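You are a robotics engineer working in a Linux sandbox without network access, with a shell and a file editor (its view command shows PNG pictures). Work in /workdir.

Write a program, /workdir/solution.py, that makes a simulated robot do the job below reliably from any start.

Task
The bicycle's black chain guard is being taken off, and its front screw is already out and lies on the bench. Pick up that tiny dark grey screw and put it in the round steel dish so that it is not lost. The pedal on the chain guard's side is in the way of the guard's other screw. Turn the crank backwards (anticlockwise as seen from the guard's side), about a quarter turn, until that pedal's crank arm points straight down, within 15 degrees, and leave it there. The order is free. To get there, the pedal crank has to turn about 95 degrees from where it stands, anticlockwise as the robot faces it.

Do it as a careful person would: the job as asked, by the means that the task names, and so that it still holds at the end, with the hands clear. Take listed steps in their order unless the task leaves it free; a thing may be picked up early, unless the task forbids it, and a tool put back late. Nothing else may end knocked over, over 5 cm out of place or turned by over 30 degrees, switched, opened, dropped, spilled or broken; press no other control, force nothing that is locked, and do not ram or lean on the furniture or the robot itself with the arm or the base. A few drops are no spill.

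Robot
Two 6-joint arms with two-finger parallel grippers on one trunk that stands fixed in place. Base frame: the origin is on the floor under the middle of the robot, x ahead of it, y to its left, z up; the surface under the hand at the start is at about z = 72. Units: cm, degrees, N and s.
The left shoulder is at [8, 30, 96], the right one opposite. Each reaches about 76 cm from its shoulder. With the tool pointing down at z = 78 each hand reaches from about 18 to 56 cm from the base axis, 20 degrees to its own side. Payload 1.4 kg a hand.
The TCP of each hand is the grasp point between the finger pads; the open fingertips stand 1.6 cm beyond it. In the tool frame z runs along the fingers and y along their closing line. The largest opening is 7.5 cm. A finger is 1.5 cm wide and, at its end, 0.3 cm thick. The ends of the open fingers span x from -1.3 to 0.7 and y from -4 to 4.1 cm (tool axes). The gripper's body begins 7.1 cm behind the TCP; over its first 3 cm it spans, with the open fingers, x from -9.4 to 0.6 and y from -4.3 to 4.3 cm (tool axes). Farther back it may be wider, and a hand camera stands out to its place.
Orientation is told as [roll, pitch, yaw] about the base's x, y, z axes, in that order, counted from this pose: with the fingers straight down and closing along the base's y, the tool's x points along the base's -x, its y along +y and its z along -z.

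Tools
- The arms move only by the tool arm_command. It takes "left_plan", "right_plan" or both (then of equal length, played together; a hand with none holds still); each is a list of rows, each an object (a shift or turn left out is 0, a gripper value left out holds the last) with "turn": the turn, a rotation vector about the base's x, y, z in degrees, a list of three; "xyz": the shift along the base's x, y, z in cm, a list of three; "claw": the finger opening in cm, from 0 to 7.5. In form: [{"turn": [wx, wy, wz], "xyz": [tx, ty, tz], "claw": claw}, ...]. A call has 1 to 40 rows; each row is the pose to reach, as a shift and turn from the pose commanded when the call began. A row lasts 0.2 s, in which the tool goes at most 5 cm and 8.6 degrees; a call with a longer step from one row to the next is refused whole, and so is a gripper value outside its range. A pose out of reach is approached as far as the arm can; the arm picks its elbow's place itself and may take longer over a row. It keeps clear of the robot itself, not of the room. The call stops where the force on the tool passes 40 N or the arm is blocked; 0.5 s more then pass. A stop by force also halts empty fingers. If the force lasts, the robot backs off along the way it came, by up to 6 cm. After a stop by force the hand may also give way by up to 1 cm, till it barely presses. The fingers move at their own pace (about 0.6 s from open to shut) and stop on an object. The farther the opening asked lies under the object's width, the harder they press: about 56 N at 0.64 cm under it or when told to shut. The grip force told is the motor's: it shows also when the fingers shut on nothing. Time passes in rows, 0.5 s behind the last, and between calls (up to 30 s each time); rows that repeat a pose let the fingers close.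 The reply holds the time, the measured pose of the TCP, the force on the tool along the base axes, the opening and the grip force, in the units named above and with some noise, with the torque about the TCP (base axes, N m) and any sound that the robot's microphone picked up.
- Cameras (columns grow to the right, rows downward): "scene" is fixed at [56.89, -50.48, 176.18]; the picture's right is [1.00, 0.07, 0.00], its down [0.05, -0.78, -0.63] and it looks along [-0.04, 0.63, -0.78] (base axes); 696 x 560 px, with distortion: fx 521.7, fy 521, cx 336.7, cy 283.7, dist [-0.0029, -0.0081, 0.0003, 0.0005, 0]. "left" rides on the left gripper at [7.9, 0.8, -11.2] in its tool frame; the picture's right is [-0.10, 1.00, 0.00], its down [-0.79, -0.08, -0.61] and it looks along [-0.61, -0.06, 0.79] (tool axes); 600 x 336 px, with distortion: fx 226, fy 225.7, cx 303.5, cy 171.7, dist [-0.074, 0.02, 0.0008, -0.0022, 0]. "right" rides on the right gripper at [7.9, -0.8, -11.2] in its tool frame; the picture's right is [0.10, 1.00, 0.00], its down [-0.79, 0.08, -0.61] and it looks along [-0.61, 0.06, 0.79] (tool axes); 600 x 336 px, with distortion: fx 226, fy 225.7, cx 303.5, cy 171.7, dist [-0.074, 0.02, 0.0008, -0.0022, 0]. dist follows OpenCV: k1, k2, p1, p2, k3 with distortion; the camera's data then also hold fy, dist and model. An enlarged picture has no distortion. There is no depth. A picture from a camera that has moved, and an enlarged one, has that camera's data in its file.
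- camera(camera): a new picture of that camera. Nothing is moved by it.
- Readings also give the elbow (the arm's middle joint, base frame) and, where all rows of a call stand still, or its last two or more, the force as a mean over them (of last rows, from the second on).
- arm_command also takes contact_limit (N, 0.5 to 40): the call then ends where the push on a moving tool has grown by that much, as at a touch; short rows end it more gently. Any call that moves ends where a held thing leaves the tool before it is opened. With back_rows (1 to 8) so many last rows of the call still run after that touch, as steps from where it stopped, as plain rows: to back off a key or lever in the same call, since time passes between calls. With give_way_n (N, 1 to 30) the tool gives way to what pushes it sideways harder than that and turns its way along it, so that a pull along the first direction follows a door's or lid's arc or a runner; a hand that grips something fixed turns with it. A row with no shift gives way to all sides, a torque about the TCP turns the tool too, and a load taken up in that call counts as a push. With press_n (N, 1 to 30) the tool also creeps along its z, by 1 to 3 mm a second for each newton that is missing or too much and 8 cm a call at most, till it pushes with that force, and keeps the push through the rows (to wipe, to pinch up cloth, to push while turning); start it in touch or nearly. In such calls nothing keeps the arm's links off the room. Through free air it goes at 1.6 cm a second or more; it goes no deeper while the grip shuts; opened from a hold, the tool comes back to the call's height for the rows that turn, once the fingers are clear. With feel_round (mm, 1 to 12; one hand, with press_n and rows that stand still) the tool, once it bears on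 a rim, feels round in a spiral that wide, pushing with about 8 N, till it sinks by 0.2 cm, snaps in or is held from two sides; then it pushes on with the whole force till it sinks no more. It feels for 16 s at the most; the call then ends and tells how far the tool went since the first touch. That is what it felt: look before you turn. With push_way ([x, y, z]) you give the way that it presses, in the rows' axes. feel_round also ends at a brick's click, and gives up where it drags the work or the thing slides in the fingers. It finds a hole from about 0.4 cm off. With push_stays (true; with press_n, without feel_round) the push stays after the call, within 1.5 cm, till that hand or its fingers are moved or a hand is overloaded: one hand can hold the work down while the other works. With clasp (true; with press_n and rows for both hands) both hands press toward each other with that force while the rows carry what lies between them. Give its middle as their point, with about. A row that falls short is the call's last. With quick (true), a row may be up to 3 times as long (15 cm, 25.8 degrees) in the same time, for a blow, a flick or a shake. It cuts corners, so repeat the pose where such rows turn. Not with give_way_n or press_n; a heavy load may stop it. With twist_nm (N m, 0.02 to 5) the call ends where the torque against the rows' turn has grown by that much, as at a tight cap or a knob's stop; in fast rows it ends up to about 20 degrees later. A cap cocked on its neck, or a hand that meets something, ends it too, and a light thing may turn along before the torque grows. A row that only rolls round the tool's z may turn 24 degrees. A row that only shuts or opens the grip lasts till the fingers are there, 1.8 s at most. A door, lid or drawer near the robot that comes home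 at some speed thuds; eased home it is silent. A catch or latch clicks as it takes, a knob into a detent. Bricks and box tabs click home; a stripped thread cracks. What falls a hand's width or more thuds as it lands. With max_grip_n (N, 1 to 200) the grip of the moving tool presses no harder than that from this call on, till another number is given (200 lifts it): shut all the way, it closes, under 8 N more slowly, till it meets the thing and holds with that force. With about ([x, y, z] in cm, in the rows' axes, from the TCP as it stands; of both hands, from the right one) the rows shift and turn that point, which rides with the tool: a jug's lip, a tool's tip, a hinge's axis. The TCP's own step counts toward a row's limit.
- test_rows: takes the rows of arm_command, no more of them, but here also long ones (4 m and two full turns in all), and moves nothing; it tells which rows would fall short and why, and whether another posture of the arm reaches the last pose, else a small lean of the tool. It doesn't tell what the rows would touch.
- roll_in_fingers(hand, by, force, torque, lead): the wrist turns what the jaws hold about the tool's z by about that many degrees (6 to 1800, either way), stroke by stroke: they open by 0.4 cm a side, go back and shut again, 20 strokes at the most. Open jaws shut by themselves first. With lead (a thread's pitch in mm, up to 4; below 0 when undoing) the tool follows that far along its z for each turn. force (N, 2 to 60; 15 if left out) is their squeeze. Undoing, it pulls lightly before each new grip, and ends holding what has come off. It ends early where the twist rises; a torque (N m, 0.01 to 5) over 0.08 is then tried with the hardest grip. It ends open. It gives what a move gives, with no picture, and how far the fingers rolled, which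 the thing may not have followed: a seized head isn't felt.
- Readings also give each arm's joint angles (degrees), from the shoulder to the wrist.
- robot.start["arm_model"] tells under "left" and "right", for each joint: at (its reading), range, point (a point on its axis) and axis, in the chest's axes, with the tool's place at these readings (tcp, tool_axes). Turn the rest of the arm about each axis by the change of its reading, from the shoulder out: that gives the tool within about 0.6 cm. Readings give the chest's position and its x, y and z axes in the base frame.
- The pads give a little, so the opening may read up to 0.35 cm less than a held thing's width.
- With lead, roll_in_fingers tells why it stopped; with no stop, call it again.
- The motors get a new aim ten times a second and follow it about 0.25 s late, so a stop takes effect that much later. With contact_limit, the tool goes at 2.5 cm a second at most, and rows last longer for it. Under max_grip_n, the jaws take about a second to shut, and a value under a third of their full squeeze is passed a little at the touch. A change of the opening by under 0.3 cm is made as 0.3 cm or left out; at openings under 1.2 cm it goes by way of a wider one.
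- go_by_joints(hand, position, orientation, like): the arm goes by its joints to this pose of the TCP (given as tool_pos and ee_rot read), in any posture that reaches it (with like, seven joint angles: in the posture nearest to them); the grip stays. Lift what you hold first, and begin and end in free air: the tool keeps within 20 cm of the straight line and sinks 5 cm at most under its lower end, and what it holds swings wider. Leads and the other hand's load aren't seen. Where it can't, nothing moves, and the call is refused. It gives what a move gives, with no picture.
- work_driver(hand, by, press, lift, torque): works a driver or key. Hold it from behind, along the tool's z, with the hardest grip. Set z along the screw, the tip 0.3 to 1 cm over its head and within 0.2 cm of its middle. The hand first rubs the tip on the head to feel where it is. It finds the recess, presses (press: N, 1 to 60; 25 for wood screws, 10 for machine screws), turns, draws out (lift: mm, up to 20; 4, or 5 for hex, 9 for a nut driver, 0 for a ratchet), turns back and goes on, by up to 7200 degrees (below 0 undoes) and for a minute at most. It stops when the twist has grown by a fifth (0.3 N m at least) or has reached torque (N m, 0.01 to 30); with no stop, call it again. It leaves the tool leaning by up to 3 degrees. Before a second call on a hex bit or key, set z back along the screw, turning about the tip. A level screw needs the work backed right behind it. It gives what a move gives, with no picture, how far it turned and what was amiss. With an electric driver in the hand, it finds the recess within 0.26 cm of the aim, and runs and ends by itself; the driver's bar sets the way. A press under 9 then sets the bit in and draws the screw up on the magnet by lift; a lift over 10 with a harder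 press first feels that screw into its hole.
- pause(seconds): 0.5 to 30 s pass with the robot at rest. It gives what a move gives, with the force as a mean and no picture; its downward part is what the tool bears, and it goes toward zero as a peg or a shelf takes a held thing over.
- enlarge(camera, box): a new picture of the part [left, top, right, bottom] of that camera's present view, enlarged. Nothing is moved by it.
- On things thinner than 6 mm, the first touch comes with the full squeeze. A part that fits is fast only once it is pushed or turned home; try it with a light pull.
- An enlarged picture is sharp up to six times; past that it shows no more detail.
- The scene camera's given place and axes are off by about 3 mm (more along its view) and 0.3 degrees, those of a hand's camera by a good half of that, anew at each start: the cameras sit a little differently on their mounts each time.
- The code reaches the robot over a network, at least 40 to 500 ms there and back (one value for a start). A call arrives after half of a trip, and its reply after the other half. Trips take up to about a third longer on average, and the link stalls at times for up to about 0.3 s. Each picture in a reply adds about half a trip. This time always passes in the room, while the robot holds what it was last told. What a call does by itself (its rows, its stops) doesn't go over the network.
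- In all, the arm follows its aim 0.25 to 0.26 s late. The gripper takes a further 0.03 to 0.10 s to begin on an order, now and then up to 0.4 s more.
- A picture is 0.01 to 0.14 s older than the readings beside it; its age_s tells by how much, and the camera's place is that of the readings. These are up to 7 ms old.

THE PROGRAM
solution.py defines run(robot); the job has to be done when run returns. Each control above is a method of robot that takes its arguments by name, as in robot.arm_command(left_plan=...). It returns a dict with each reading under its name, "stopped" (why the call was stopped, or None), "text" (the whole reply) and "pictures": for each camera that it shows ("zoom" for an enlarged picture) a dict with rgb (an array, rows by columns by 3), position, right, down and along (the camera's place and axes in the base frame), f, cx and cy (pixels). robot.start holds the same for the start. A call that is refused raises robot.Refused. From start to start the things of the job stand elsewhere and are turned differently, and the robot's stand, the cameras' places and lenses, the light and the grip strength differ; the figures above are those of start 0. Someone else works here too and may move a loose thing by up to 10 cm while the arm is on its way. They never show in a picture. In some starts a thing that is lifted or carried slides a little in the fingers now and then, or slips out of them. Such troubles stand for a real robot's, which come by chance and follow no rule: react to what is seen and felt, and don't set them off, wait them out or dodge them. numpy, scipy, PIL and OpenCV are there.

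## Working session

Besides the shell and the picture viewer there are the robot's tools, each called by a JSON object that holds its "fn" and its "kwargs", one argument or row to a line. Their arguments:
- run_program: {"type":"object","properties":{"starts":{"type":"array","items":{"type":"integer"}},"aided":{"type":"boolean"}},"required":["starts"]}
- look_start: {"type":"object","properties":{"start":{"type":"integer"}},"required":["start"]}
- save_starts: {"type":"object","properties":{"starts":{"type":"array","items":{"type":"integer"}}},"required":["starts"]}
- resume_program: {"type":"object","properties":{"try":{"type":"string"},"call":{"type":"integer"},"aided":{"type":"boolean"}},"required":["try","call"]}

Start 0 reads:
t: 0.0
left_tool_pos: [39.69, 30.28, 88.56]
left_ee_rot: [0.4, 0.0, -0.1]
left_wrist_force: [0.0, 0.7, 0.5]
left_moment: [0.0, 0.02, 0.02]
left_grip_width: 7.5
left_gripper_force: 0.0
left_joint angles: [-0.2, 26.7, 0.0, 93.1, 60.1, 90.4, -0.3]
left_elbow: [19.89, 30.08, 119.58]
right_tool_pos: [39.78, -29.98, 88.48]
right_ee_rot: [-0.4, -0.2, 0.6]
right_wrist_force: [-0.5, 0.5, -0.9]
right_moment: [0.02, 0.0, -0.01]
right_grip_width: 7.5
right_gripper_force: 0.0
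right_joint angles: [0.3, 26.7, 0.0, 93.4, 59.7, 90.4, -0.3]
right_elbow: [19.8, -29.9, 119.59]
chest position: [-0.01, 0.0, 96.0]
chest axes: [[1.0, 0.0, 0.0], [0.0, 1.0, 0.0], [0.0, 0.0, 1.0]]
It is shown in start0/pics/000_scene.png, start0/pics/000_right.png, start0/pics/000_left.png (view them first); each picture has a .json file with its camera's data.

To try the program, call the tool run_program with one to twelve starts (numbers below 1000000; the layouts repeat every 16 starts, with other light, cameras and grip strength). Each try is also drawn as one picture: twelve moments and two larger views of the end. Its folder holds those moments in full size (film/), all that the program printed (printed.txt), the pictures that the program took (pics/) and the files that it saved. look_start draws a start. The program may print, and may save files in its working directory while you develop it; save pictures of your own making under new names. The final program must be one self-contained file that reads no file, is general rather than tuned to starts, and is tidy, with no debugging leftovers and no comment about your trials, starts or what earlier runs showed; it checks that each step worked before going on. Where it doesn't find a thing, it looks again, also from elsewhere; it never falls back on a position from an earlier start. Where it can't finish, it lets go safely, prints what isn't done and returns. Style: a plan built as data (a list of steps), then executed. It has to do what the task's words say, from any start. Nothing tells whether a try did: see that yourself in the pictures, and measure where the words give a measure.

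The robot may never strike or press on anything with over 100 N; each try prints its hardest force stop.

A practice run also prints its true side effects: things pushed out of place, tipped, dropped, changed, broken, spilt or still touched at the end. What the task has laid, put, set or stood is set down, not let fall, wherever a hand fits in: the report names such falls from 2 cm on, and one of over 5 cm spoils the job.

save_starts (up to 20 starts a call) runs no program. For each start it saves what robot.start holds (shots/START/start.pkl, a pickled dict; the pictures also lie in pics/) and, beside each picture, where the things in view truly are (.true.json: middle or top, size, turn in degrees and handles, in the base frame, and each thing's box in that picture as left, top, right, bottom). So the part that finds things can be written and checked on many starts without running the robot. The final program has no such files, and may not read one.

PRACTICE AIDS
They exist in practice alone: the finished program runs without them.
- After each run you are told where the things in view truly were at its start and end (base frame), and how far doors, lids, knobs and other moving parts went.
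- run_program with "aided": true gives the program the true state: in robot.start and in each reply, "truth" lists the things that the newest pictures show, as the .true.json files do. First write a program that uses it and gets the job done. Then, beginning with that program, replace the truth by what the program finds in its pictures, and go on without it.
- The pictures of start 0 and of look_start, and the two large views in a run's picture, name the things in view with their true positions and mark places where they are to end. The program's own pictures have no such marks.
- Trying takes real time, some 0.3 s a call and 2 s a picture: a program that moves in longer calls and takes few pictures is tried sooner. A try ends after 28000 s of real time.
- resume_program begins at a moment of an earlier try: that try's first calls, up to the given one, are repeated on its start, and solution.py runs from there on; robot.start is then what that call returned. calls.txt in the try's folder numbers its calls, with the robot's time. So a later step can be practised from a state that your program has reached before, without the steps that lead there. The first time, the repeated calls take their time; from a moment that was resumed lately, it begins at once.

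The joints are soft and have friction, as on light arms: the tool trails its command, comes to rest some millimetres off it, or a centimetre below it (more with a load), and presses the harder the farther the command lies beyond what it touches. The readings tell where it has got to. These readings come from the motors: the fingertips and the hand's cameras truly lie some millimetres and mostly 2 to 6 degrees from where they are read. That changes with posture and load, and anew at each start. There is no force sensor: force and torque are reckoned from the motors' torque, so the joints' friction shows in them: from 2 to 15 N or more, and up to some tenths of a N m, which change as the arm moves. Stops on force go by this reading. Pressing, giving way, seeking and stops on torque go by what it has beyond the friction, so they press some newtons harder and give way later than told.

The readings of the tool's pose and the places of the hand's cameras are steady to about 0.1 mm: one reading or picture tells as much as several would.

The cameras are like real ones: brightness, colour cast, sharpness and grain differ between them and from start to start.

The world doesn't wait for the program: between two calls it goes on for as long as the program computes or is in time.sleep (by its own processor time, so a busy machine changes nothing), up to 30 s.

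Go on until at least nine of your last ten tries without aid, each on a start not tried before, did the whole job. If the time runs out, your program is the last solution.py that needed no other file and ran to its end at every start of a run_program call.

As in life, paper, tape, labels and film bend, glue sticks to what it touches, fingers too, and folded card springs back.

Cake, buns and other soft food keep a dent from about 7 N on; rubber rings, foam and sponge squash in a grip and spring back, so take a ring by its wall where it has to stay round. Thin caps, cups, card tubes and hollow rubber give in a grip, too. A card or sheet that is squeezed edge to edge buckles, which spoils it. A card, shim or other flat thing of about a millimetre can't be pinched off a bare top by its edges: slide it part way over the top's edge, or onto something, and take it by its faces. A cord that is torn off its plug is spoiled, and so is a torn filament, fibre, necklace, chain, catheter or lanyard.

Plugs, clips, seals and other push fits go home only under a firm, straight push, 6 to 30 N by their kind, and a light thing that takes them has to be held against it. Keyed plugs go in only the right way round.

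```bash
cd /workdir; ls -laR . | head -50; for f in start0/pics/*.json; do echo $f; cat $f; echo; done; nproc; python3 -V
```

```text
.:
total 16
drwxr-xr-x  4 agent agent 4096 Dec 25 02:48 .
drwxr-xr-x 22 root  root  4096 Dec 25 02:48 ..
drwxr-xr-x  2 agent agent 4096 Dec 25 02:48 pics
drwxr-xr-x  3 agent agent 4096 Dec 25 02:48 start0

./pics:
total 8
drwxr-xr-x 2 agent agent 4096 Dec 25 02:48 .
drwxr-xr-x 4 agent agent 4096 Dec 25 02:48 ..

./start0:
total 12
drwxr-xr-x 3 agent agent 4096 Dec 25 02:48 .
drwxr-xr-x 4 agent agent 4096 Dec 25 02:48 ..
drwxr-xr-x 2 agent agent 4096 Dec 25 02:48 pics

./start0/pics:
total 1132
drwxr-xr-x 2 agent agent   4096 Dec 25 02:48 .
drwxr-xr-x 3 agent agent   4096 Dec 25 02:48 ..
-rw-r--r-- 1 agent agent    271 Jan  1  1970 000_left.json
-rw-r--r-- 1 agent agent 251182 Jan  1  1970 000_left.png
-rw-r--r-- 1 agent agent    272 Jan  1  1970 000_right.json
-rw-r--r-- 1 agent agent 269375 Jan  1  1970 000_right.png
-rw-r--r-- 1 agent agent    273 Jan  1  1970 000_scene.json
-rw-r--r-- 1 agent agent 610683 Jan  1  1970 000_scene.png
start0/pics/000_left.json
{"position": [31.84, 31.01, 99.71], "right": [0.098, 0.9952, 0.0086], "down": [0.7866, -0.0827, 0.6119], "along": [0.6096, -0.0533, -0.7909], "f": 226.0, "cx": 303.5, "cy": 171.7, "fy": 225.7, "dist": [-0.074, 0.02, 0.0008, -0.0022, 0], "model": "radial", "age_s": 0.027}
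start0/pics/000_right.json
{"position": [31.91, -30.68, 99.73], "right": [-0.1086, 0.994, -0.0071], "down": [0.7831, 0.0899, 0.6154], "along": [0.6124, 0.0613, -0.7882], "f": 226.0, "cx": 303.5, "cy": 171.7, "fy": 225.7, "dist": [-0.074, 0.02, 0.0008, -0.0022, 0], "model": "radial", "age_s": 0.049}
start0/pics/000_scene.json
{"position": [56.89, -50.48, 176.18], "right": [0.9978, 0.0658, 0.0], "down": [0.0512, -0.7763, -0.6282], "along": [-0.0413, 0.6269, -0.778], "f": 521.7, "cx": 336.7, "cy": 283.7, "fy": 521.0, "dist": [-0.0029, -0.0081, 0.0003, 0.0005, 0], "model": "radial", "age_s": 0.03}
2
Python 3.13.15
```

View /workdir/start0/pics/000_scene.png

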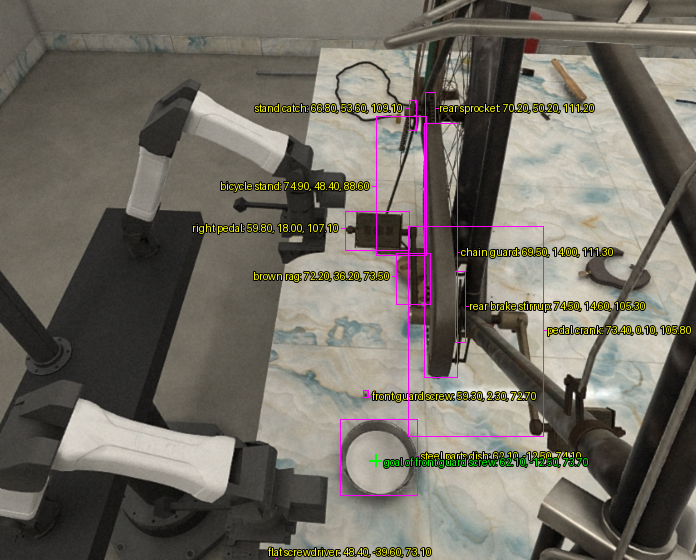

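View /workdir/start0/pics/000_right.png

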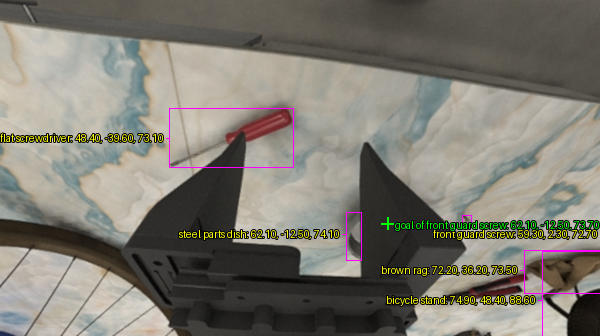

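View /workdir/start0/pics/000_left.png

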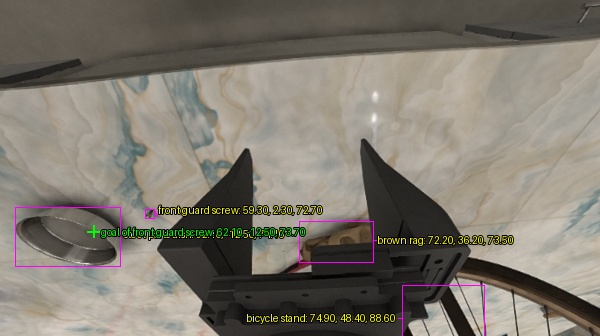

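{"fn": "save_starts", "kwargs": {
  "starts": [0,1,2,3,4,5,6,7,8,9,10,11,12,13,14,15]
}}

```text
shots/0: start.pkl, pics/000_scene.true.json, pics/000_right.true.json, pics/000_left.true.json
shots/1: start.pkl, pics/000_scene.true.json, pics/000_right.true.json, pics/000_left.true.json
shots/2: start.pkl, pics/000_scene.true.json, pics/000_right.true.json, pics/000_left.true.json
shots/3: start.pkl, pics/000_scene.true.json, pics/000_right.true.json, pics/000_left.true.json
shots/4: start.pkl, pics/000_scene.true.json, pics/000_right.true.json, pics/000_left.true.json
shots/5: start.pkl, pics/000_scene.true.json, pics/000_right.true.json, pics/000_left.true.json
shots/6: start.pkl, pics/000_scene.true.json, pics/000_right.true.json, pics/000_left.true.json
shots/7: start.pkl, pics/000_scene.true.json, pics/000_right.true.json, pics/000_left.true.json
shots/8: start.pkl, pics/000_scene.true.json, pics/000_right.true.json, pics/000_left.true.json
shots/9: start.pkl, pics/000_scene.true.json, pics/000_right.true.json, pics/000_left.true.json
shots/10: start.pkl, pics/000_scene.true.json, pics/000_right.true.json, pics/000_left.true.json
shots/11: start.pkl, pics/000_scene.true.json, pics/000_right.true.json, pics/000_left.true.json
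shots/12: start.pkl, pics/000_scene.true.json, pics/000_right.true.json, pics/000_left.true.json
shots/13: start.pkl, pics/000_scene.true.json, pics/000_right.true.json, pics/000_left.true.json
shots/14: start.pkl, pics/000_scene.true.json, pics/000_right.true.json, pics/000_left.true.json
shots/15: start.pkl, pics/000_scene.true.json, pics/000_right.true.json, pics/000_left.true.json
```

```bash
cd /workdir; ls shots/0 shots/0/pics; cat shots/0/pics/000_scene.true.json; echo; python3 -c "
import pickle
s=pickle.load(open('shots/0/start.pkl','rb'))
for k,v in s.items():
    if k=='pictures':
        for c,p in v.items(): print(c,{a:(b if a!='rgb' else b.shape) for a,b in p.items()})
    else: print(k,repr(v))
"
```

```text
shots/0:
pics
start.pkl

shots/0/pics:
000_left.json
000_left.png
000_left.true.json
000_right.json
000_right.png
000_right.true.json
000_scene.json
000_scene.png
000_scene.true.json
{"time_s": 0.0, "things": [{"name": "front guard screw", "centre": [59.3, 2.3, 72.7], "size": [1.0, 1.0, 1.5], "yaw": -46.0, "tilt": 0, "foot_top_z": [72.0, 73.5], "box": [363, 390, 368, 397]}, {"name": "steel parts dish", "centre": [62.1, -12.5, 74.1], "size": [15.0, 14.6, 4.2], "yaw": -16.0, "tilt": 0, "foot_top_z": [72.0, 76.2], "box": [340, 419, 417, 495]}, {"name": "pedal crank", "centre": [73.4, 0.1, 105.8], "handles": [[59.8, 18.0, 107.1]], "moves": "turns", "axis": [1.0, -0.01, 0.0], "pivot": [74.7, 0.1, 105.8], "now": 44.0, "shut_open": [0.0, 360.0], "box": [408, 226, 543, 436]}, {"name": "flat screwdriver", "centre": [48.4, -39.6, 73.1], "size": [19.5, 2.3, 2.3], "yaw": -60.0, "tilt": 0, "foot_top_z": [72.0, 74.3], "box": [268, 566, 285, 576]}, {"name": "right pedal", "centre": [59.8, 18.0, 107.1], "moves": "turns", "axis": [1.0, -0.01, 0.0], "pivot": [74.8, 17.9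, 107.1], "now": -0.0, "shut_open": [0.0, 360.0], "box": [345, 211, 409, 250]}, {"name": "brown rag", "centre": [72.2, 36.2, 73.5], "corners": [[78.1, 31.1, 72.1], [75.2, 46.0, 72.0], [66.6, 41.2, 73.1], [71.5, 28.6, 73.4]], "top_z": 77.1, "own_corners": [[77.3, 38.5, 72.1], [74.8, 46.2, 72.0], [70.0, 37.9, 72.1], [78.1, 31.1, 72.1]], "lies_open": 0.25, "box": [396, 253, 430, 304]}, {"name": "bicycle stand", "centre": [74.9, 48.4, 88.6], "moves": "turns", "axis": [1.0, -0.01, 0.0], "pivot": [74.9, 50.7, 109.0], "now": -0.0, "shut_open": [0.0, 72.0], "box": [376, 116, 426, 255]}, {"name": "stand catch", "centre": [66.8, 53.6, 109.1], "handles": [[66.6, 55.3, 109.2]], "moves": "turns", "axis": [1.0, -0.01, 0.0], "pivot": [66.7, 53.1, 110.5], "now": -0.0, "shut_open": [0.0, 90.0], "box": [409, 100, 416, 130]}, {"name": "rear brake stirrup", "centre": [74.5, 14.6, 105.3], "moves": "slides", "axis": [-0.01, -1.0, 0.0], "now": -0.0, "shut_open": [0.0, 0.4], "box": [455, 271, 465, 342]}, {"name": "rear sprocket", "centre": [70.2, 50.2, 111.2], "moves": "turns", "axis": [1.0, -0.01, 0.0], "pivot": [74.9, 50.1, 111.2], "now": 105.5, "shut_open": [0.0, 360.0], "box": [425, 92, 435, 123]}, {"name": "chain guard", "centre": [69.5, 14.0, 111.3], "size": [49.8, 11.1, 3.1], "yaw": -90.0, "tilt": 90, "foot_top_z": [105.8, 116.9], "box": [424, 123, 457, 377]}]}
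stopped None
text 't: 0.0\nleft_tool_pos: [39.69, 30.28, 88.56]\nleft_ee_rot: [0.4, 0.0, -0.1]\nleft_wrist_force: [0.0, 0.7, 0.5]\nleft_moment: [0.0, 0.02, 0.02]\nleft_grip_width: 7.5\nleft_gripper_force: 0.0\nleft_joint angles: [-0.2, 26.7, 0.0, 93.1, 60.1, 90.4, -0.3]\nleft_elbow: [19.89, 30.08, 119.58]\nright_tool_pos: [39.78, -29.98, 88.48]\nright_ee_rot: [-0.4, -0.2, 0.6]\nright_wrist_force: [-0.5, 0.5, -0.9]\nright_moment: [0.02, 0.0, -0.01]\nright_grip_width: 7.5\nright_gripper_force: 0.0\nright_joint angles: [0.3, 26.7, 0.0, 93.4, 59.7, 90.4, -0.3]\nright_elbow: [19.8, -29.9, 119.59]\nchest position: [-0.01, 0.0, 96.0]\nchest axes: [[1.0, 0.0, 0.0], [0.0, 1.0, 0.0], [0.0, 0.0, 1.0]]'
t 0.0
left_tool_pos [39.69, 30.28, 88.56]
left_ee_rot [0.4, 0.0, -0.1]
left_wrist_force [0.0, 0.7, 0.5]
left_moment [0.0, 0.02, 0.02]
left_grip_width 7.5
left_gripper_force 0.0
left_joint angles [-0.2, 26.7, 0.0, 93.1, 60.1, 90.4, -0.3]
left_elbow [19.89, 30.08, 119.58]
right_tool_pos [39.78, -29.98, 88.48]
right_ee_rot [-0.4, -0.2, 0.6]
right_wrist_force [-0.5, 0.5, -0.9]
right_moment [0.02, 0.0, -0.01]
right_grip_width 7.5
right_gripper_force 0.0
right_joint angles [0.3, 26.7, 0.0, 93.4, 59.7, 90.4, -0.3]
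right_elbow [19.8, -29.9, 119.59]
chest position [-0.01, 0.0, 96.0]
chest axes [[1.0, 0.0, 0.0], [0.0, 1.0, 0.0], [0.0, 0.0, 1.0]]
scene {'position': array([ 56.89, -50.48, 176.18]), 'right': array([0.9978, 0.0658, 0.    ]), 'down': array([ 0.0512, -0.7763, -0.6282]), 'along': array([-0.0413,  0.6269, -0.778 ]), 'f': 521.7, 'cx': 336.7, 'cy': 283.7, 'fy': 521.0, 'dist': array([-0.0029, -0.0081,  0.0003,  0.0005,  0.    ]), 'model': 'radial', 'age_s': 0.03, 'rgb': (560, 696, 3)}
right {'position': array([ 31.91, -30.68,  99.73]), 'right': array([-0.1086,  0.994 , -0.0071]), 'down': array([0.7831, 0.0899, 0.6154]), 'along': array([ 0.6124,  0.0613, -0.7882]), 'f': 226.0, 'cx': 303.5, 'cy': 171.7, 'fy': 225.7, 'dist': array([-0.074 ,  0.02  ,  0.0008, -0.0022,  0.    ]), 'model': 'radial', 'age_s': 0.049, 'rgb': (336, 600, 3)}
left {'position': array([31.84, 31.01, 99.71]), 'right': array([0.098 , 0.9952, 0.0086]), 'down': array([ 0.7866, -0.0827,  0.6119]), 'along': array([ 0.6096, -0.0533, -0.7909]), 'f': 226.0, 'cx': 303.5, 'cy': 171.7, 'fy': 225.7, 'dist': array([-0.074 ,  0.02  ,  0.0008, -0.0022,  0.    ]), 'model': 'radial', 'age_s': 0.027, 'rgb': (336, 600, 3)}
arm_model {'left': {'at': [-0.22, 26.74, 0.0, 93.12, 60.15, 90.43, -0.29], 'range': [[-148.0, 173.0], [-88.0, 118.0], [0.0, 0.0], [2.0, 175.0], [-88.0, 88.0], [2.0, 178.0], [-118.0, 118.0]], 'point': [[6.0, 30.0, -4.09], [8.0, 30.01, 0.0], [8.0, 30.01, 0.0], [19.88, 30.05, 23.58], [44.11, 30.14, 16.58], [48.06, 30.16, 9.18], [44.11, 30.17, 5.65]], 'axis': [[0.0, 0.0, -1.0], [-0.0038, 1.0, 0.0], [0.0, 0.0, 0.0], [-0.0038, 1.0, 0.0], [-0.0038, 1.0, 0.0], [1.0, 0.0038, -0.0001], [0.0002, -0.0075, 1.0]], 'slides': [False, False, False, False, False, False, False], 'tcp': [39.71, 30.28, -7.45], 'tool_axes': [[-1.0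, 0.0012, 0.0002], [0.0012, 1.0, 0.0075], [-0.0002, 0.0075, -1.0]]}, 'right': {'at': [0.29, 26.67, 0.0, 93.36, 59.73, 90.43, -0.31], 'range': [[-148.0, 173.0], [-88.0, 118.0], [0.0, 0.0], [2.0, 175.0], [-88.0, 88.0], [2.0, 178.0], [-118.0, 118.0]], 'point': [[6.0, -30.0, -4.09], [8.0, -29.99, 0.0], [8.0, -29.99, 0.0], [19.85, -29.93, 23.59], [44.06, -29.8, 16.53], [48.04, -29.79, 9.15], [44.11, -29.83, 5.6]], 'axis': [[0.0, 0.0, 1.0], [-0.0051, 1.0, 0.0], [0.0, 0.0, 0.0], [-0.0051, 1.0, 0.0], [-0.0051, 1.0, 0.0], [-1.0, -0.0051, -0.0043], [0.0043, -0.0074, -1.0]], 'slides': [False, False, False, False, False, False, False], 'tcp': [39.77, -29.98, -7.52], 'tool_axes': [[-0.9999, -0.0106, -0.0042], [-0.0106, 0.9999, -0.0074], [0.0043, -0.0074, -1.0]]}}
```

```bash
cd /workdir; python3 -c "
from PIL import Image
for k in range(4):
    W=Image.new('RGB',(696*2,560*2))
    for i in range(4):
        W.paste(Image.open(f'shots/{k*4+i}/pics/000_scene.png'),(696*(i%2),560*(i//2)))
    W.save(f'pics/m{k}.png')
"; pip list 2>/dev/null; free -g
```

```text
               total        used        free      shared  buff/cache   available
Mem:               3           0           3           0           0           3
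Swap:              0           0           0
```

View /workdir/pics/m0.png

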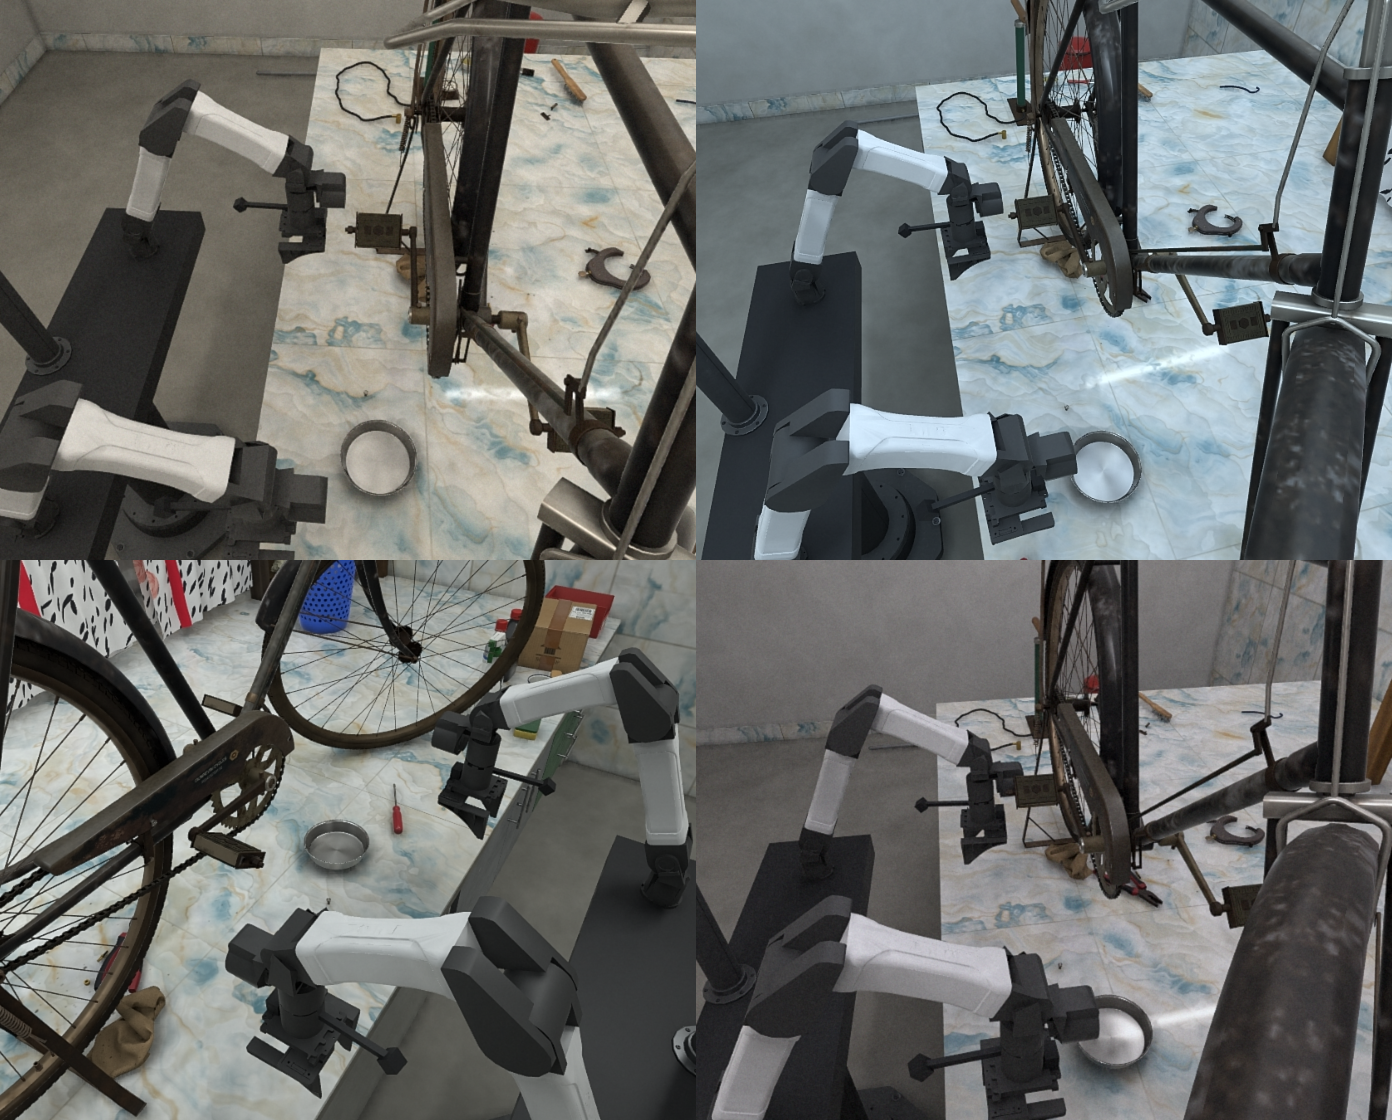

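View /workdir/pics/m1.png

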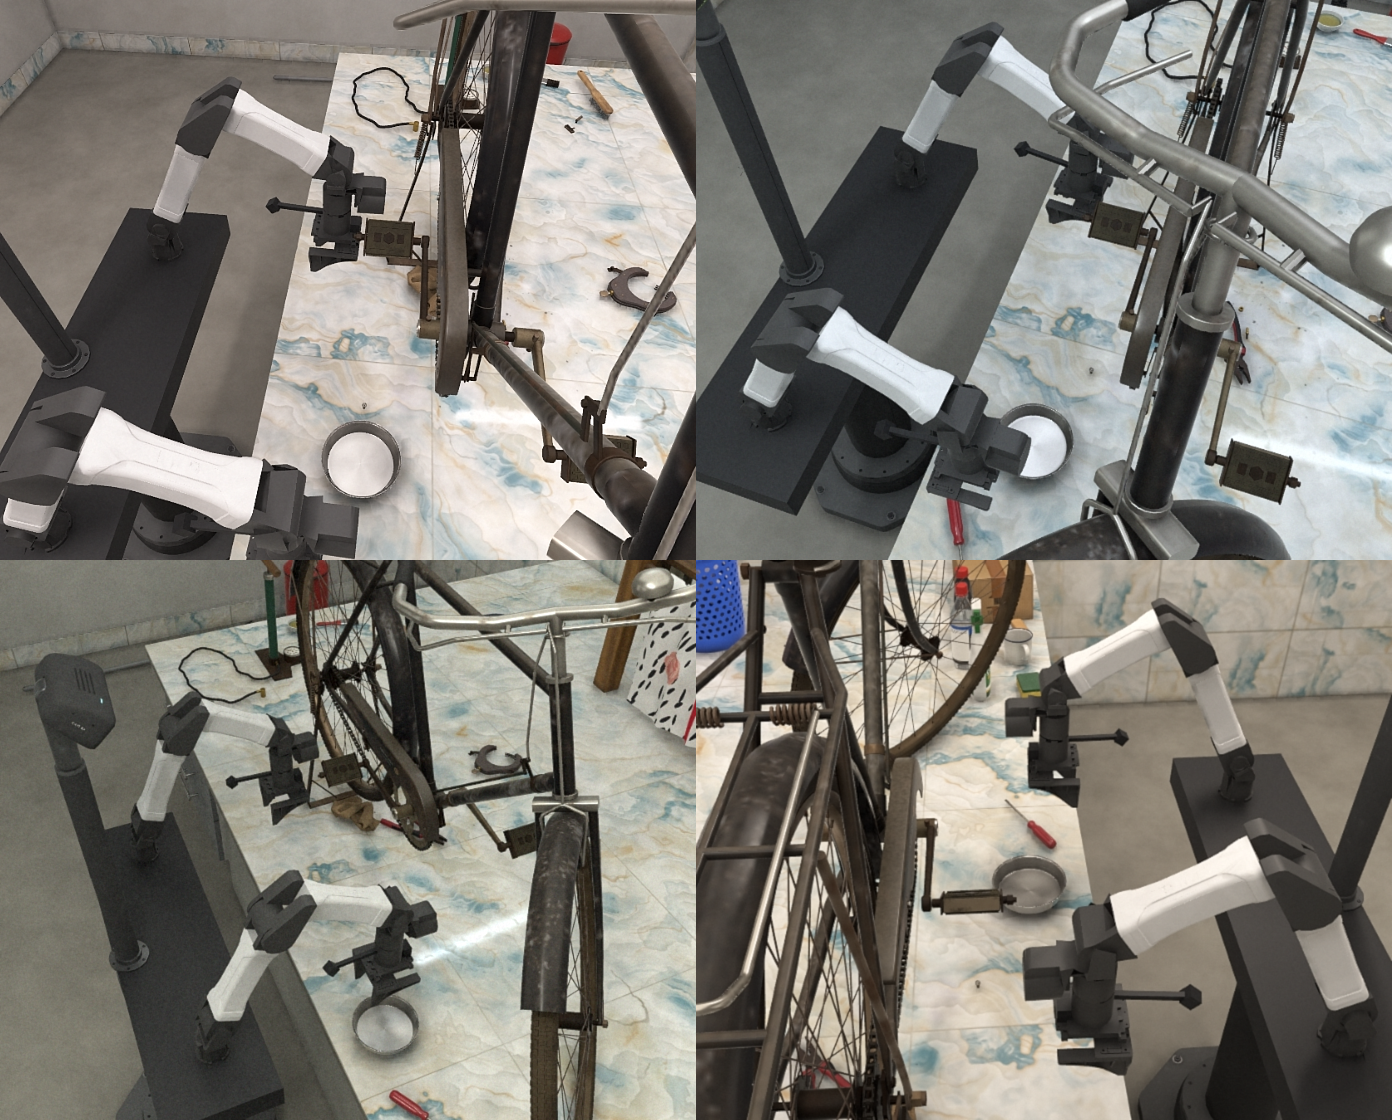

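View /workdir/pics/m2.png

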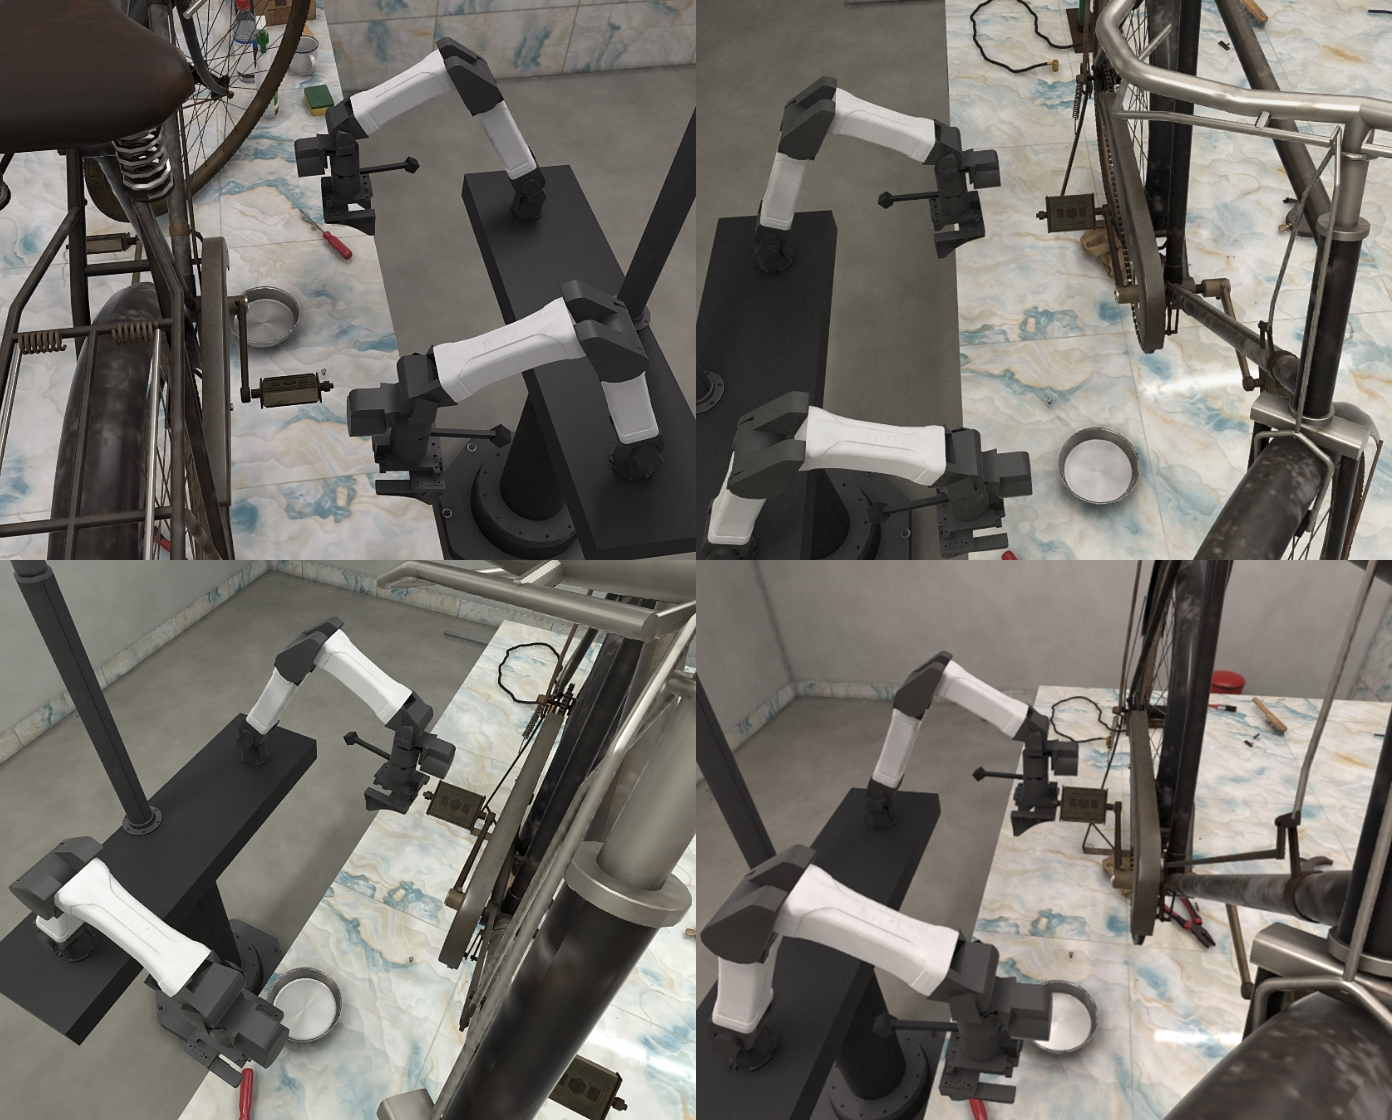

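View /workdir/pics/m3.png

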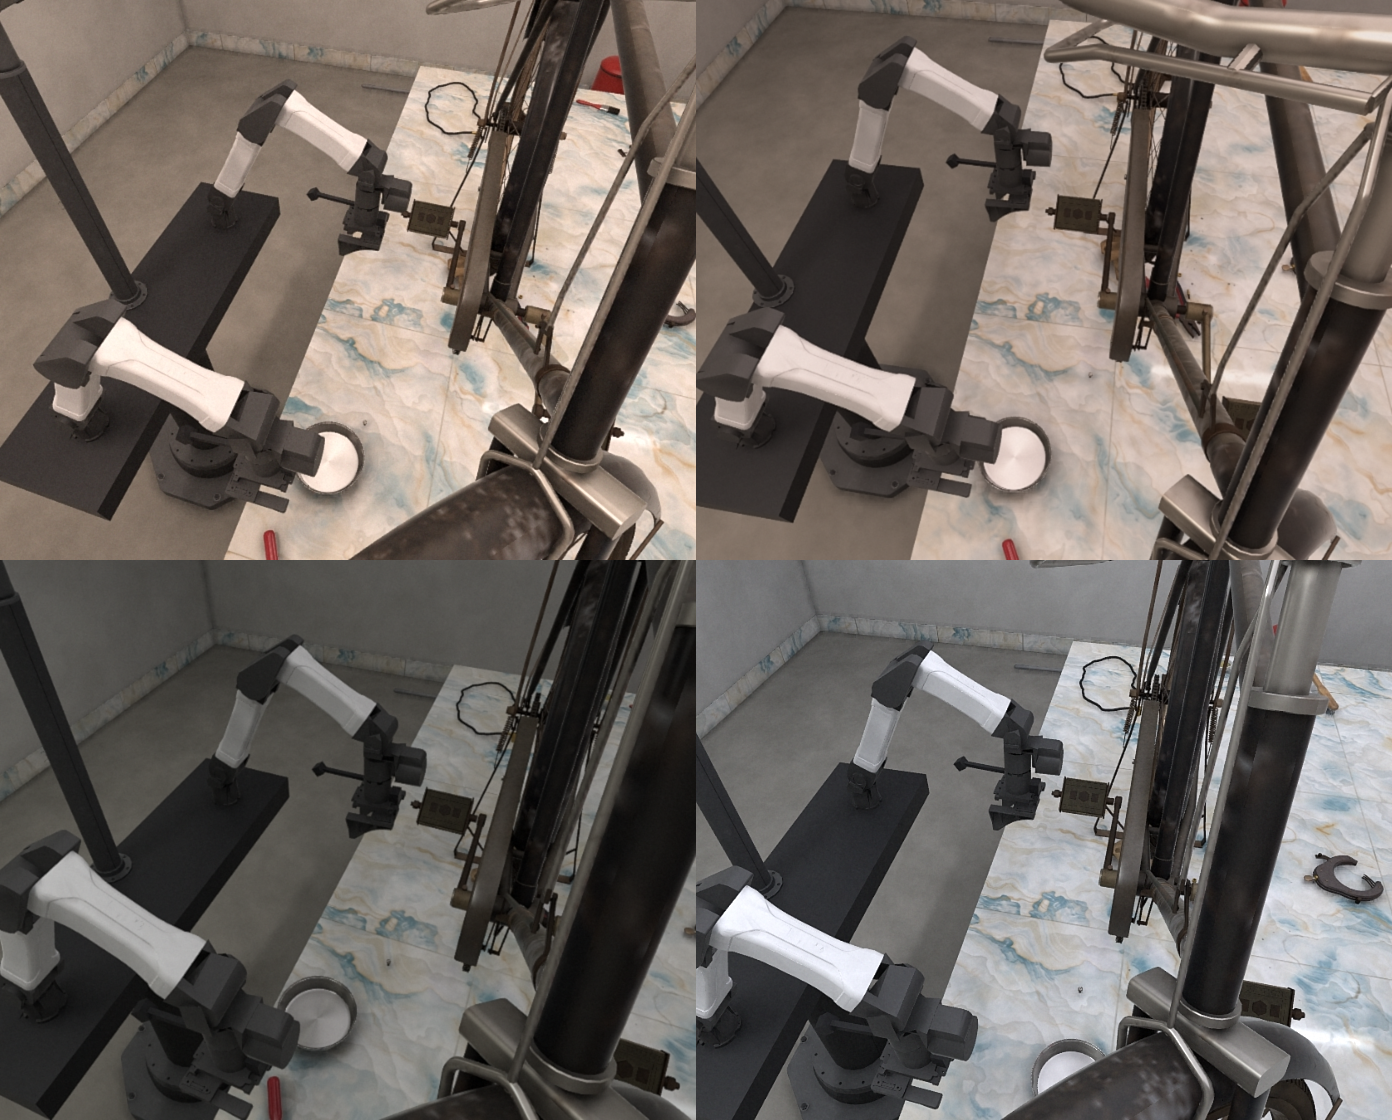

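```bash
cd /workdir; python3 -c "
import json,pickle
for i in range(16):
    T={}
    for c in ['scene','left','right']:
        for t in json.load(open(f'shots/{i}/pics/000_{c}.true.json'))['things']: T.setdefault(t['name'],t)
    s=pickle.load(open(f'shots/{i}/start.pkl','rb'))
    print(i,'cam',s['pictures']['scene']['position'],s['pictures']['scene']['f'],s['left_tool_pos'],s['right_tool_pos'],s['chest position'])
    for n in ['front guard screw','steel parts dish','flat screwdriver']:
        t=T.get(n)
        if t: print('   ',n,t['centre'],t['size'],t['yaw'],t['tilt'],t['foot_top_z'])
    t=T['pedal crank'];print('    crank',t['pivot'],t['axis'],t['now'],t['handles'],T['right pedal']['now'], 'rag',T.get('brown rag',{}).get('centre'), [n for n in T][11:])
"; python3 -c "
import numpy,scipy,cv2,PIL;print(numpy.__version__,scipy.__version__,cv2.__version__,PIL.__version__)
import importlib
for m in ['torch','sklearn','matplotlib','mujoco','skimage']:
    try: importlib.import_module(m);print(m,'ok')
    except Exception as e: print(m,'no')
"
```

```text
0 cam [ 56.89 -50.48 176.18] 521.7 [39.69, 30.28, 88.56] [39.78, -29.98, 88.48] [-0.01, 0.0, 96.0]
    front guard screw [59.3, 2.3, 72.7] [1.0, 1.0, 1.5] -46.0 0 [72.0, 73.5]
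    steel parts dish [62.1, -12.5, 74.1] [15.0, 14.6, 4.2] -16.0 0 [72.0, 76.2]
    flat screwdriver [48.4, -39.6, 73.1] [19.5, 2.3, 2.3] -60.0 0 [72.0, 74.3]
    crank [74.7, 0.1, 105.8] [1.0, -0.01, 0.0] 44.0 [[59.8, 18.0, 107.1]] -0.0 rag [72.2, 36.2, 73.5] []
1 cam [ 40.56 -59.36 176.84] 505.7 [39.81, 30.01, 88.52] [39.66, -30.09, 88.43] [-0.01, 0.0, 96.01]
    front guard screw [60.3, -5.8, 72.7] [1.0, 1.0, 1.5] -75.0 0 [72.0, 73.5]
    steel parts dish [63.8, -21.6, 74.1] [15.0, 14.6, 4.2] -124.0 0 [72.0, 76.2]
    flat screwdriver [48.4, -42.7, 73.1] [19.5, 2.3, 2.3] -60.0 0 [72.0, 74.3]
    crank [74.7, 5.1, 105.8] [1.0, -0.01, 0.0] 44.0 [[59.8, 23.0, 107.1]] -0.0 rag [72.2, 41.2, 73.5] []
2 cam [ 20.18  61.19 163.3 ] 572.1 [39.74, 30.3, 88.52] [39.69, -30.14, 88.44] [-0.01, -0.02, 95.99]
    front guard screw [63.6, -6.9, 72.7] [1.0, 1.0, 1.5] 121.0 0 [72.0, 73.5]
    steel parts dish [70.2, -21.1, 74.1] [15.0, 14.6, 4.2] 10.0 0 [72.0, 76.2]
    flat screwdriver [65.7, -42.6, 73.1] [19.5, 2.3, 2.3] -60.0 0 [72.0, 74.3]
    crank [79.7, 0.1, 105.8] [1.0, -0.01, 0.0] 44.0 [[64.8, 18.0, 107.1]] -0.0 rag [77.2, 36.2, 73.5] []
3 cam [ 40.38 -67.19 162.77] 522.6 [39.73, 29.98, 88.59] [39.85, -29.97, 88.44] [-0.0, 0.0, 96.0]
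    front guard screw [57.5, 5.4, 72.7] [1.0, 1.0, 1.5] 84.0 0 [72.0, 73.5]
    steel parts dish [63.7, -13.1, 74.1] [15.0, 14.6, 4.2] 73.0 0 [72.0, 76.2]
    flat screwdriver [48.7, -37.6, 73.1] [19.5, 2.3, 2.3] -60.0 0 [72.0, 74.3]
    crank [69.7, 5.1, 105.8] [1.0, -0.01, 0.0] 44.0 [[54.8, 23.0, 107.1]] -0.0 rag [67.2, 41.2, 73.5] ['pliers handle', 'rear sprocket']
4 cam [ 52.88 -49.6  173.87] 535.5 [39.83, 30.31, 88.55] [39.76, -30.31, 88.45] [-0.0, 0.0, 96.02]
    front guard screw [53.1, 3.1, 72.7] [1.0, 1.0, 1.5] 112.0 0 [72.0, 73.5]
    steel parts dish [53.3, -9.2, 74.1] [15.0, 14.6, 4.2] 174.0 0 [72.0, 76.2]
    flat screwdriver [43.4, -27.4, 73.1] [19.5, 2.3, 2.3] -60.0 0 [72.0, 74.3]
    crank [69.7, 0.1, 105.8] [1.0, -0.01, 0.0] 44.0 [[54.8, 18.0, 107.1]] -0.0 rag [67.2, 36.2, 73.5] ['lower bell crank', 'pliers handle', 'rear wheel', 'front wheel']
5 cam [ 66.73 -70.4  203.99] 739.7 [39.74, 30.3, 88.5] [39.7, -30.26, 88.41] [-0.0, 0.01, 95.99]
    front guard screw [55.5, 3.3, 72.7] [1.0, 1.0, 1.5] -138.0 0 [72.0, 73.5]
    steel parts dish [49.5, -16.0, 74.1] [15.0, 14.6, 4.2] -63.0 0 [72.0, 76.2]
    flat screwdriver [43.4, -37.9, 73.1] [19.5, 2.3, 2.3] -60.0 0 [72.0, 74.3]
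    crank [69.7, -4.9, 105.8] [1.0, -0.01, 0.0] 44.0 [[54.8, 13.0, 107.1]] -0.0 rag [67.2, 31.2, 73.5] ['pliers handle']
6 cam [  -2.72 -114.57  225.78] 773.5 [39.66, 30.3, 88.6] [39.86, -30.07, 88.46] [-0.01, 0.01, 95.99]
    front guard screw [46.3, -12.4, 72.7] [1.0, 1.0, 1.5] -149.0 0 [72.0, 73.5]
    steel parts dish [44.0, -32.4, 74.1] [15.0, 14.6, 4.2] 19.0 0 [72.0, 76.2]
    flat screwdriver [43.4, -55.2, 73.1] [19.5, 2.3, 2.3] -60.0 0 [72.0, 74.3]
    crank [69.7, 0.1, 105.8] [1.0, -0.01, 0.0] 44.0 [[54.8, 18.0, 107.1]] -0.0 rag [67.2, 36.2, 73.5] ['pliers handle', 'rear wheel', 'front wheel']
7 cam [ 56.76  93.53 185.16] 773.5 [39.78, 30.35, 88.61] [39.77, -30.19, 88.43] [0.01, 0.02, 96.02]
    front guard screw [60.5, 5.7, 72.7] [1.0, 1.0, 1.5] -131.0 0 [72.0, 73.5]
    steel parts dish [49.7, -17.1, 74.1] [15.0, 14.6, 4.2] -54.0 0 [72.0, 76.2]
    flat screwdriver [48.4, -38.6, 73.1] [19.5, 2.3, 2.3] -60.0 0 [72.0, 74.3]
    crank [74.7, 0.1, 105.8] [1.0, -0.01, 0.0] 44.0 [[59.8, 18.0, 107.1]] -0.0 rag [72.2, 36.2, 73.5] ['rear sprocket', 'chain guard']
8 cam [ 60.11  84.59 200.29] 773.5 [39.42, 30.0, 89.28] [39.91, -29.87, 88.44] [-0.01, 0.01, 95.99]
    front guard screw [52.8, -3.0, 72.7] [1.0, 1.0, 1.5] 104.0 0 [72.0, 73.5]
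    steel parts dish [63.8, -16.8, 74.1] [15.0, 14.6, 4.2] 117.0 0 [72.0, 76.2]
    flat screwdriver [48.4, -41.5, 73.1] [19.5, 2.3, 2.3] -60.0 0 [72.0, 74.3]
    crank [74.7, 5.1, 105.8] [1.0, -0.01, 0.0] 44.0 [[59.8, 23.0, 107.1]] -0.0 rag [72.2, 41.2, 73.5] []
9 cam [ 50.   -72.64 207.25] 754.6 [39.66, 30.27, 88.54] [39.72, -30.18, 88.43] [0.0, 0.0, 96.0]
    front guard screw [59.5, -0.9, 72.7] [1.0, 1.0, 1.5] -114.0 0 [72.0, 73.5]
    steel parts dish [66.9, -16.4, 74.1] [15.0, 14.6, 4.2] 18.0 0 [72.0, 76.2]
    flat screwdriver [53.4, -38.3, 73.1] [19.5, 2.3, 2.3] -60.0 0 [72.0, 74.3]
    crank [79.7, 0.1, 105.8] [1.0, -0.01, 0.0] 44.0 [[64.8, 18.0, 107.1]] -0.0 rag [77.2, 36.2, 73.5] []
10 cam [ 70.34 -46.71 174.12] 513.6 [39.89, 30.16, 88.61] [39.79, -30.31, 88.45] [0.02, 0.0, 95.99]
    front guard screw [61.6, 3.9, 72.7] [1.0, 1.0, 1.5] -47.0 0 [72.0, 73.5]
    steel parts dish [47.0, -16.2, 74.1] [15.0, 14.6, 4.2] 14.0 0 [72.0, 76.2]
    flat screwdriver [48.4, -39.5, 73.1] [19.5, 2.3, 2.3] -60.0 0 [72.0, 74.3]
    crank [74.7, 0.1, 105.8] [1.0, -0.01, 0.0] 44.0 [[59.8, 18.0, 107.1]] -0.0 rag [72.2, 36.2, 73.5] []
11 cam [ 54.76 -64.12 162.41] 499.6 [39.75, 30.26, 88.53] [39.61, -29.99, 88.44] [0.01, -0.01, 96.01]
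    front guard screw [54.7, 4.5, 72.7] [1.0, 1.0, 1.5] 103.0 0 [72.0, 73.5]
    steel parts dish [53.2, -11.9, 74.1] [15.0, 14.6, 4.2] -150.0 0 [72.0, 76.2]
    flat screwdriver [43.4, -33.5, 73.1] [19.5, 2.3, 2.3] -60.0 0 [72.0, 74.3]
    crank [69.7, -4.9, 105.8] [1.0, -0.01, 0.0] 44.0 [[54.8, 13.0, 107.1]] -0.0 rag [67.2, 31.2, 73.5] ['chain guard', 'pliers handle']
12 cam [ 62.53 -52.44 174.8 ] 481.4 [39.96, 29.96, 88.5] [39.69, -29.69, 88.43] [0.0, -0.0, 96.0]
    front guard screw [55.7, -8.6, 72.7] [1.0, 1.0, 1.5] 138.0 0 [72.0, 73.5]
    steel parts dish [50.5, -19.1, 74.1] [15.0, 14.6, 4.2] -81.0 0 [72.0, 76.2]
    flat screwdriver [48.4, -43.6, 73.1] [19.5, 2.3, 2.3] -60.0 0 [72.0, 74.3]
    crank [74.7, 5.1, 105.8] [1.0, -0.01, 0.0] 44.0 [[59.8, 23.0, 107.1]] -0.0 rag [72.2, 41.2, 73.5] []
13 cam [ 61.74 -53.64 178.83] 512.8 [39.37, 30.09, 88.8] [39.73, -30.29, 88.43] [-0.01, 0.01, 96.0]
    front guard screw [66.7, -3.3, 72.7] [1.0, 1.0, 1.5] -139.0 0 [72.0, 73.5]
    steel parts dish [53.0, -23.9, 74.1] [15.0, 14.6, 4.2] -168.0 0 [72.0, 76.2]
    flat screwdriver [59.0, -47.6, 73.1] [19.5, 2.3, 2.3] -60.0 0 [72.0, 74.3]
    crank [74.7, -4.9, 105.8] [1.0, -0.01, 0.0] 44.0 [[59.8, 13.0, 107.1]] -0.0 rag [72.2, 31.2, 73.5] []
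14 cam [ 68.43 -56.15 166.78] 533.9 [39.7, 30.32, 88.43] [39.4, -29.99, 88.46] [0.01, -0.0, 95.99]
    front guard screw [55.1, 7.7, 72.7] [1.0, 1.0, 1.5] -172.0 0 [72.0, 73.5]
    steel parts dish [46.3, -9.4, 74.1] [15.0, 14.6, 4.2] -11.0 0 [72.0, 76.2]
    flat screwdriver [48.4, -30.9, 73.1] [19.5, 2.3, 2.3] -60.0 0 [72.0, 74.3]
    crank [74.7, 0.1, 105.8] [1.0, -0.01, 0.0] 44.0 [[59.8, 18.0, 107.1]] -0.0 rag [72.2, 36.2, 73.5] []
15 cam [ 66.87 -60.66 174.28] 550.0 [39.77, 29.7, 88.51] [39.55, -30.11, 88.41] [-0.0, -0.01, 96.0]
    front guard screw [64.3, -2.2, 72.7] [1.0, 1.0, 1.5] 117.0 0 [72.0, 73.5]
    steel parts dish [65.9, -21.7, 74.1] [15.0, 14.6, 4.2] -7.0 0 [72.0, 76.2]
    flat screwdriver [52.2, -42.6, 73.1] [19.5, 2.3, 2.3] -60.0 0 [72.0, 74.3]
    crank [74.7, 0.1, 105.8] [1.0, -0.01, 0.0] 44.0 [[59.8, 18.0, 107.1]] -0.0 rag [72.2, 36.2, 73.5] []
2.3.5 1.16.1 4.12.0 12.3.0
torch no
sklearn no
matplotlib no
mujoco ok
skimage no
```

```bash
mkdir -p /workdir/dev && cd /workdir && cat > solution.py <<'EOF'
import numpy as np, pickle, time
def proj(p, X):
    d=np.array(X)-p['position']; z=d@p['along']
    return p['cx']+p['f']*(d@p['right'])/z, p['cy']+p['f']*(d@p['down'])/z
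def run(robot):
    s=robot.start
    print([a for a in dir(robot) if not a.startswith('_')])
    print(type(s['truth']), s['truth'] if not isinstance(s['truth'],list) else s['truth'][:2])
    T={t['name']:t for t in s['truth']}
    p=s['pictures']['scene']
    for n,w in (('front guard screw',20),('front guard screw',58),('right pedal',58),('steel parts dish',58)):
        u,v=proj(p,T[n]['centre'])
        r=robot.enlarge(camera='scene',box=[int(u-w),int(v-w),int(u+w),int(v+w)])
        print(r['text']); print({k:(v if k!='rgb' else v.shape) for k,v in r['pictures']['zoom'].items()}, list(r))
    rows=[{'turn':[0,-6*i,0],'xyz':[0,0,1.5*i]} for i in range(1,11)]
    r=robot.arm_command(left_plan=rows,right_plan=rows)
    print(r['text'], list(r['pictures']))
    r=robot.enlarge(camera='left',box=[0,0,600,336]); print({k:(v if k!='rgb' else v.shape) for k,v in r['pictures']['zoom'].items()})
    r=robot.enlarge(camera='left',box=[150,100,450,268]); print({k:(v if k!='rgb' else v.shape) for k,v in r['pictures']['zoom'].items()})
    r=robot.camera(camera='right'); print(r['text'])
    r=robot.test_rows(right_plan=[{'xyz':[30,20,-28],'turn':[0,20,0]}]); print(r)
    r=robot.pause(seconds=1); print(r['text'])
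EOF
```

```text
(no output)
```

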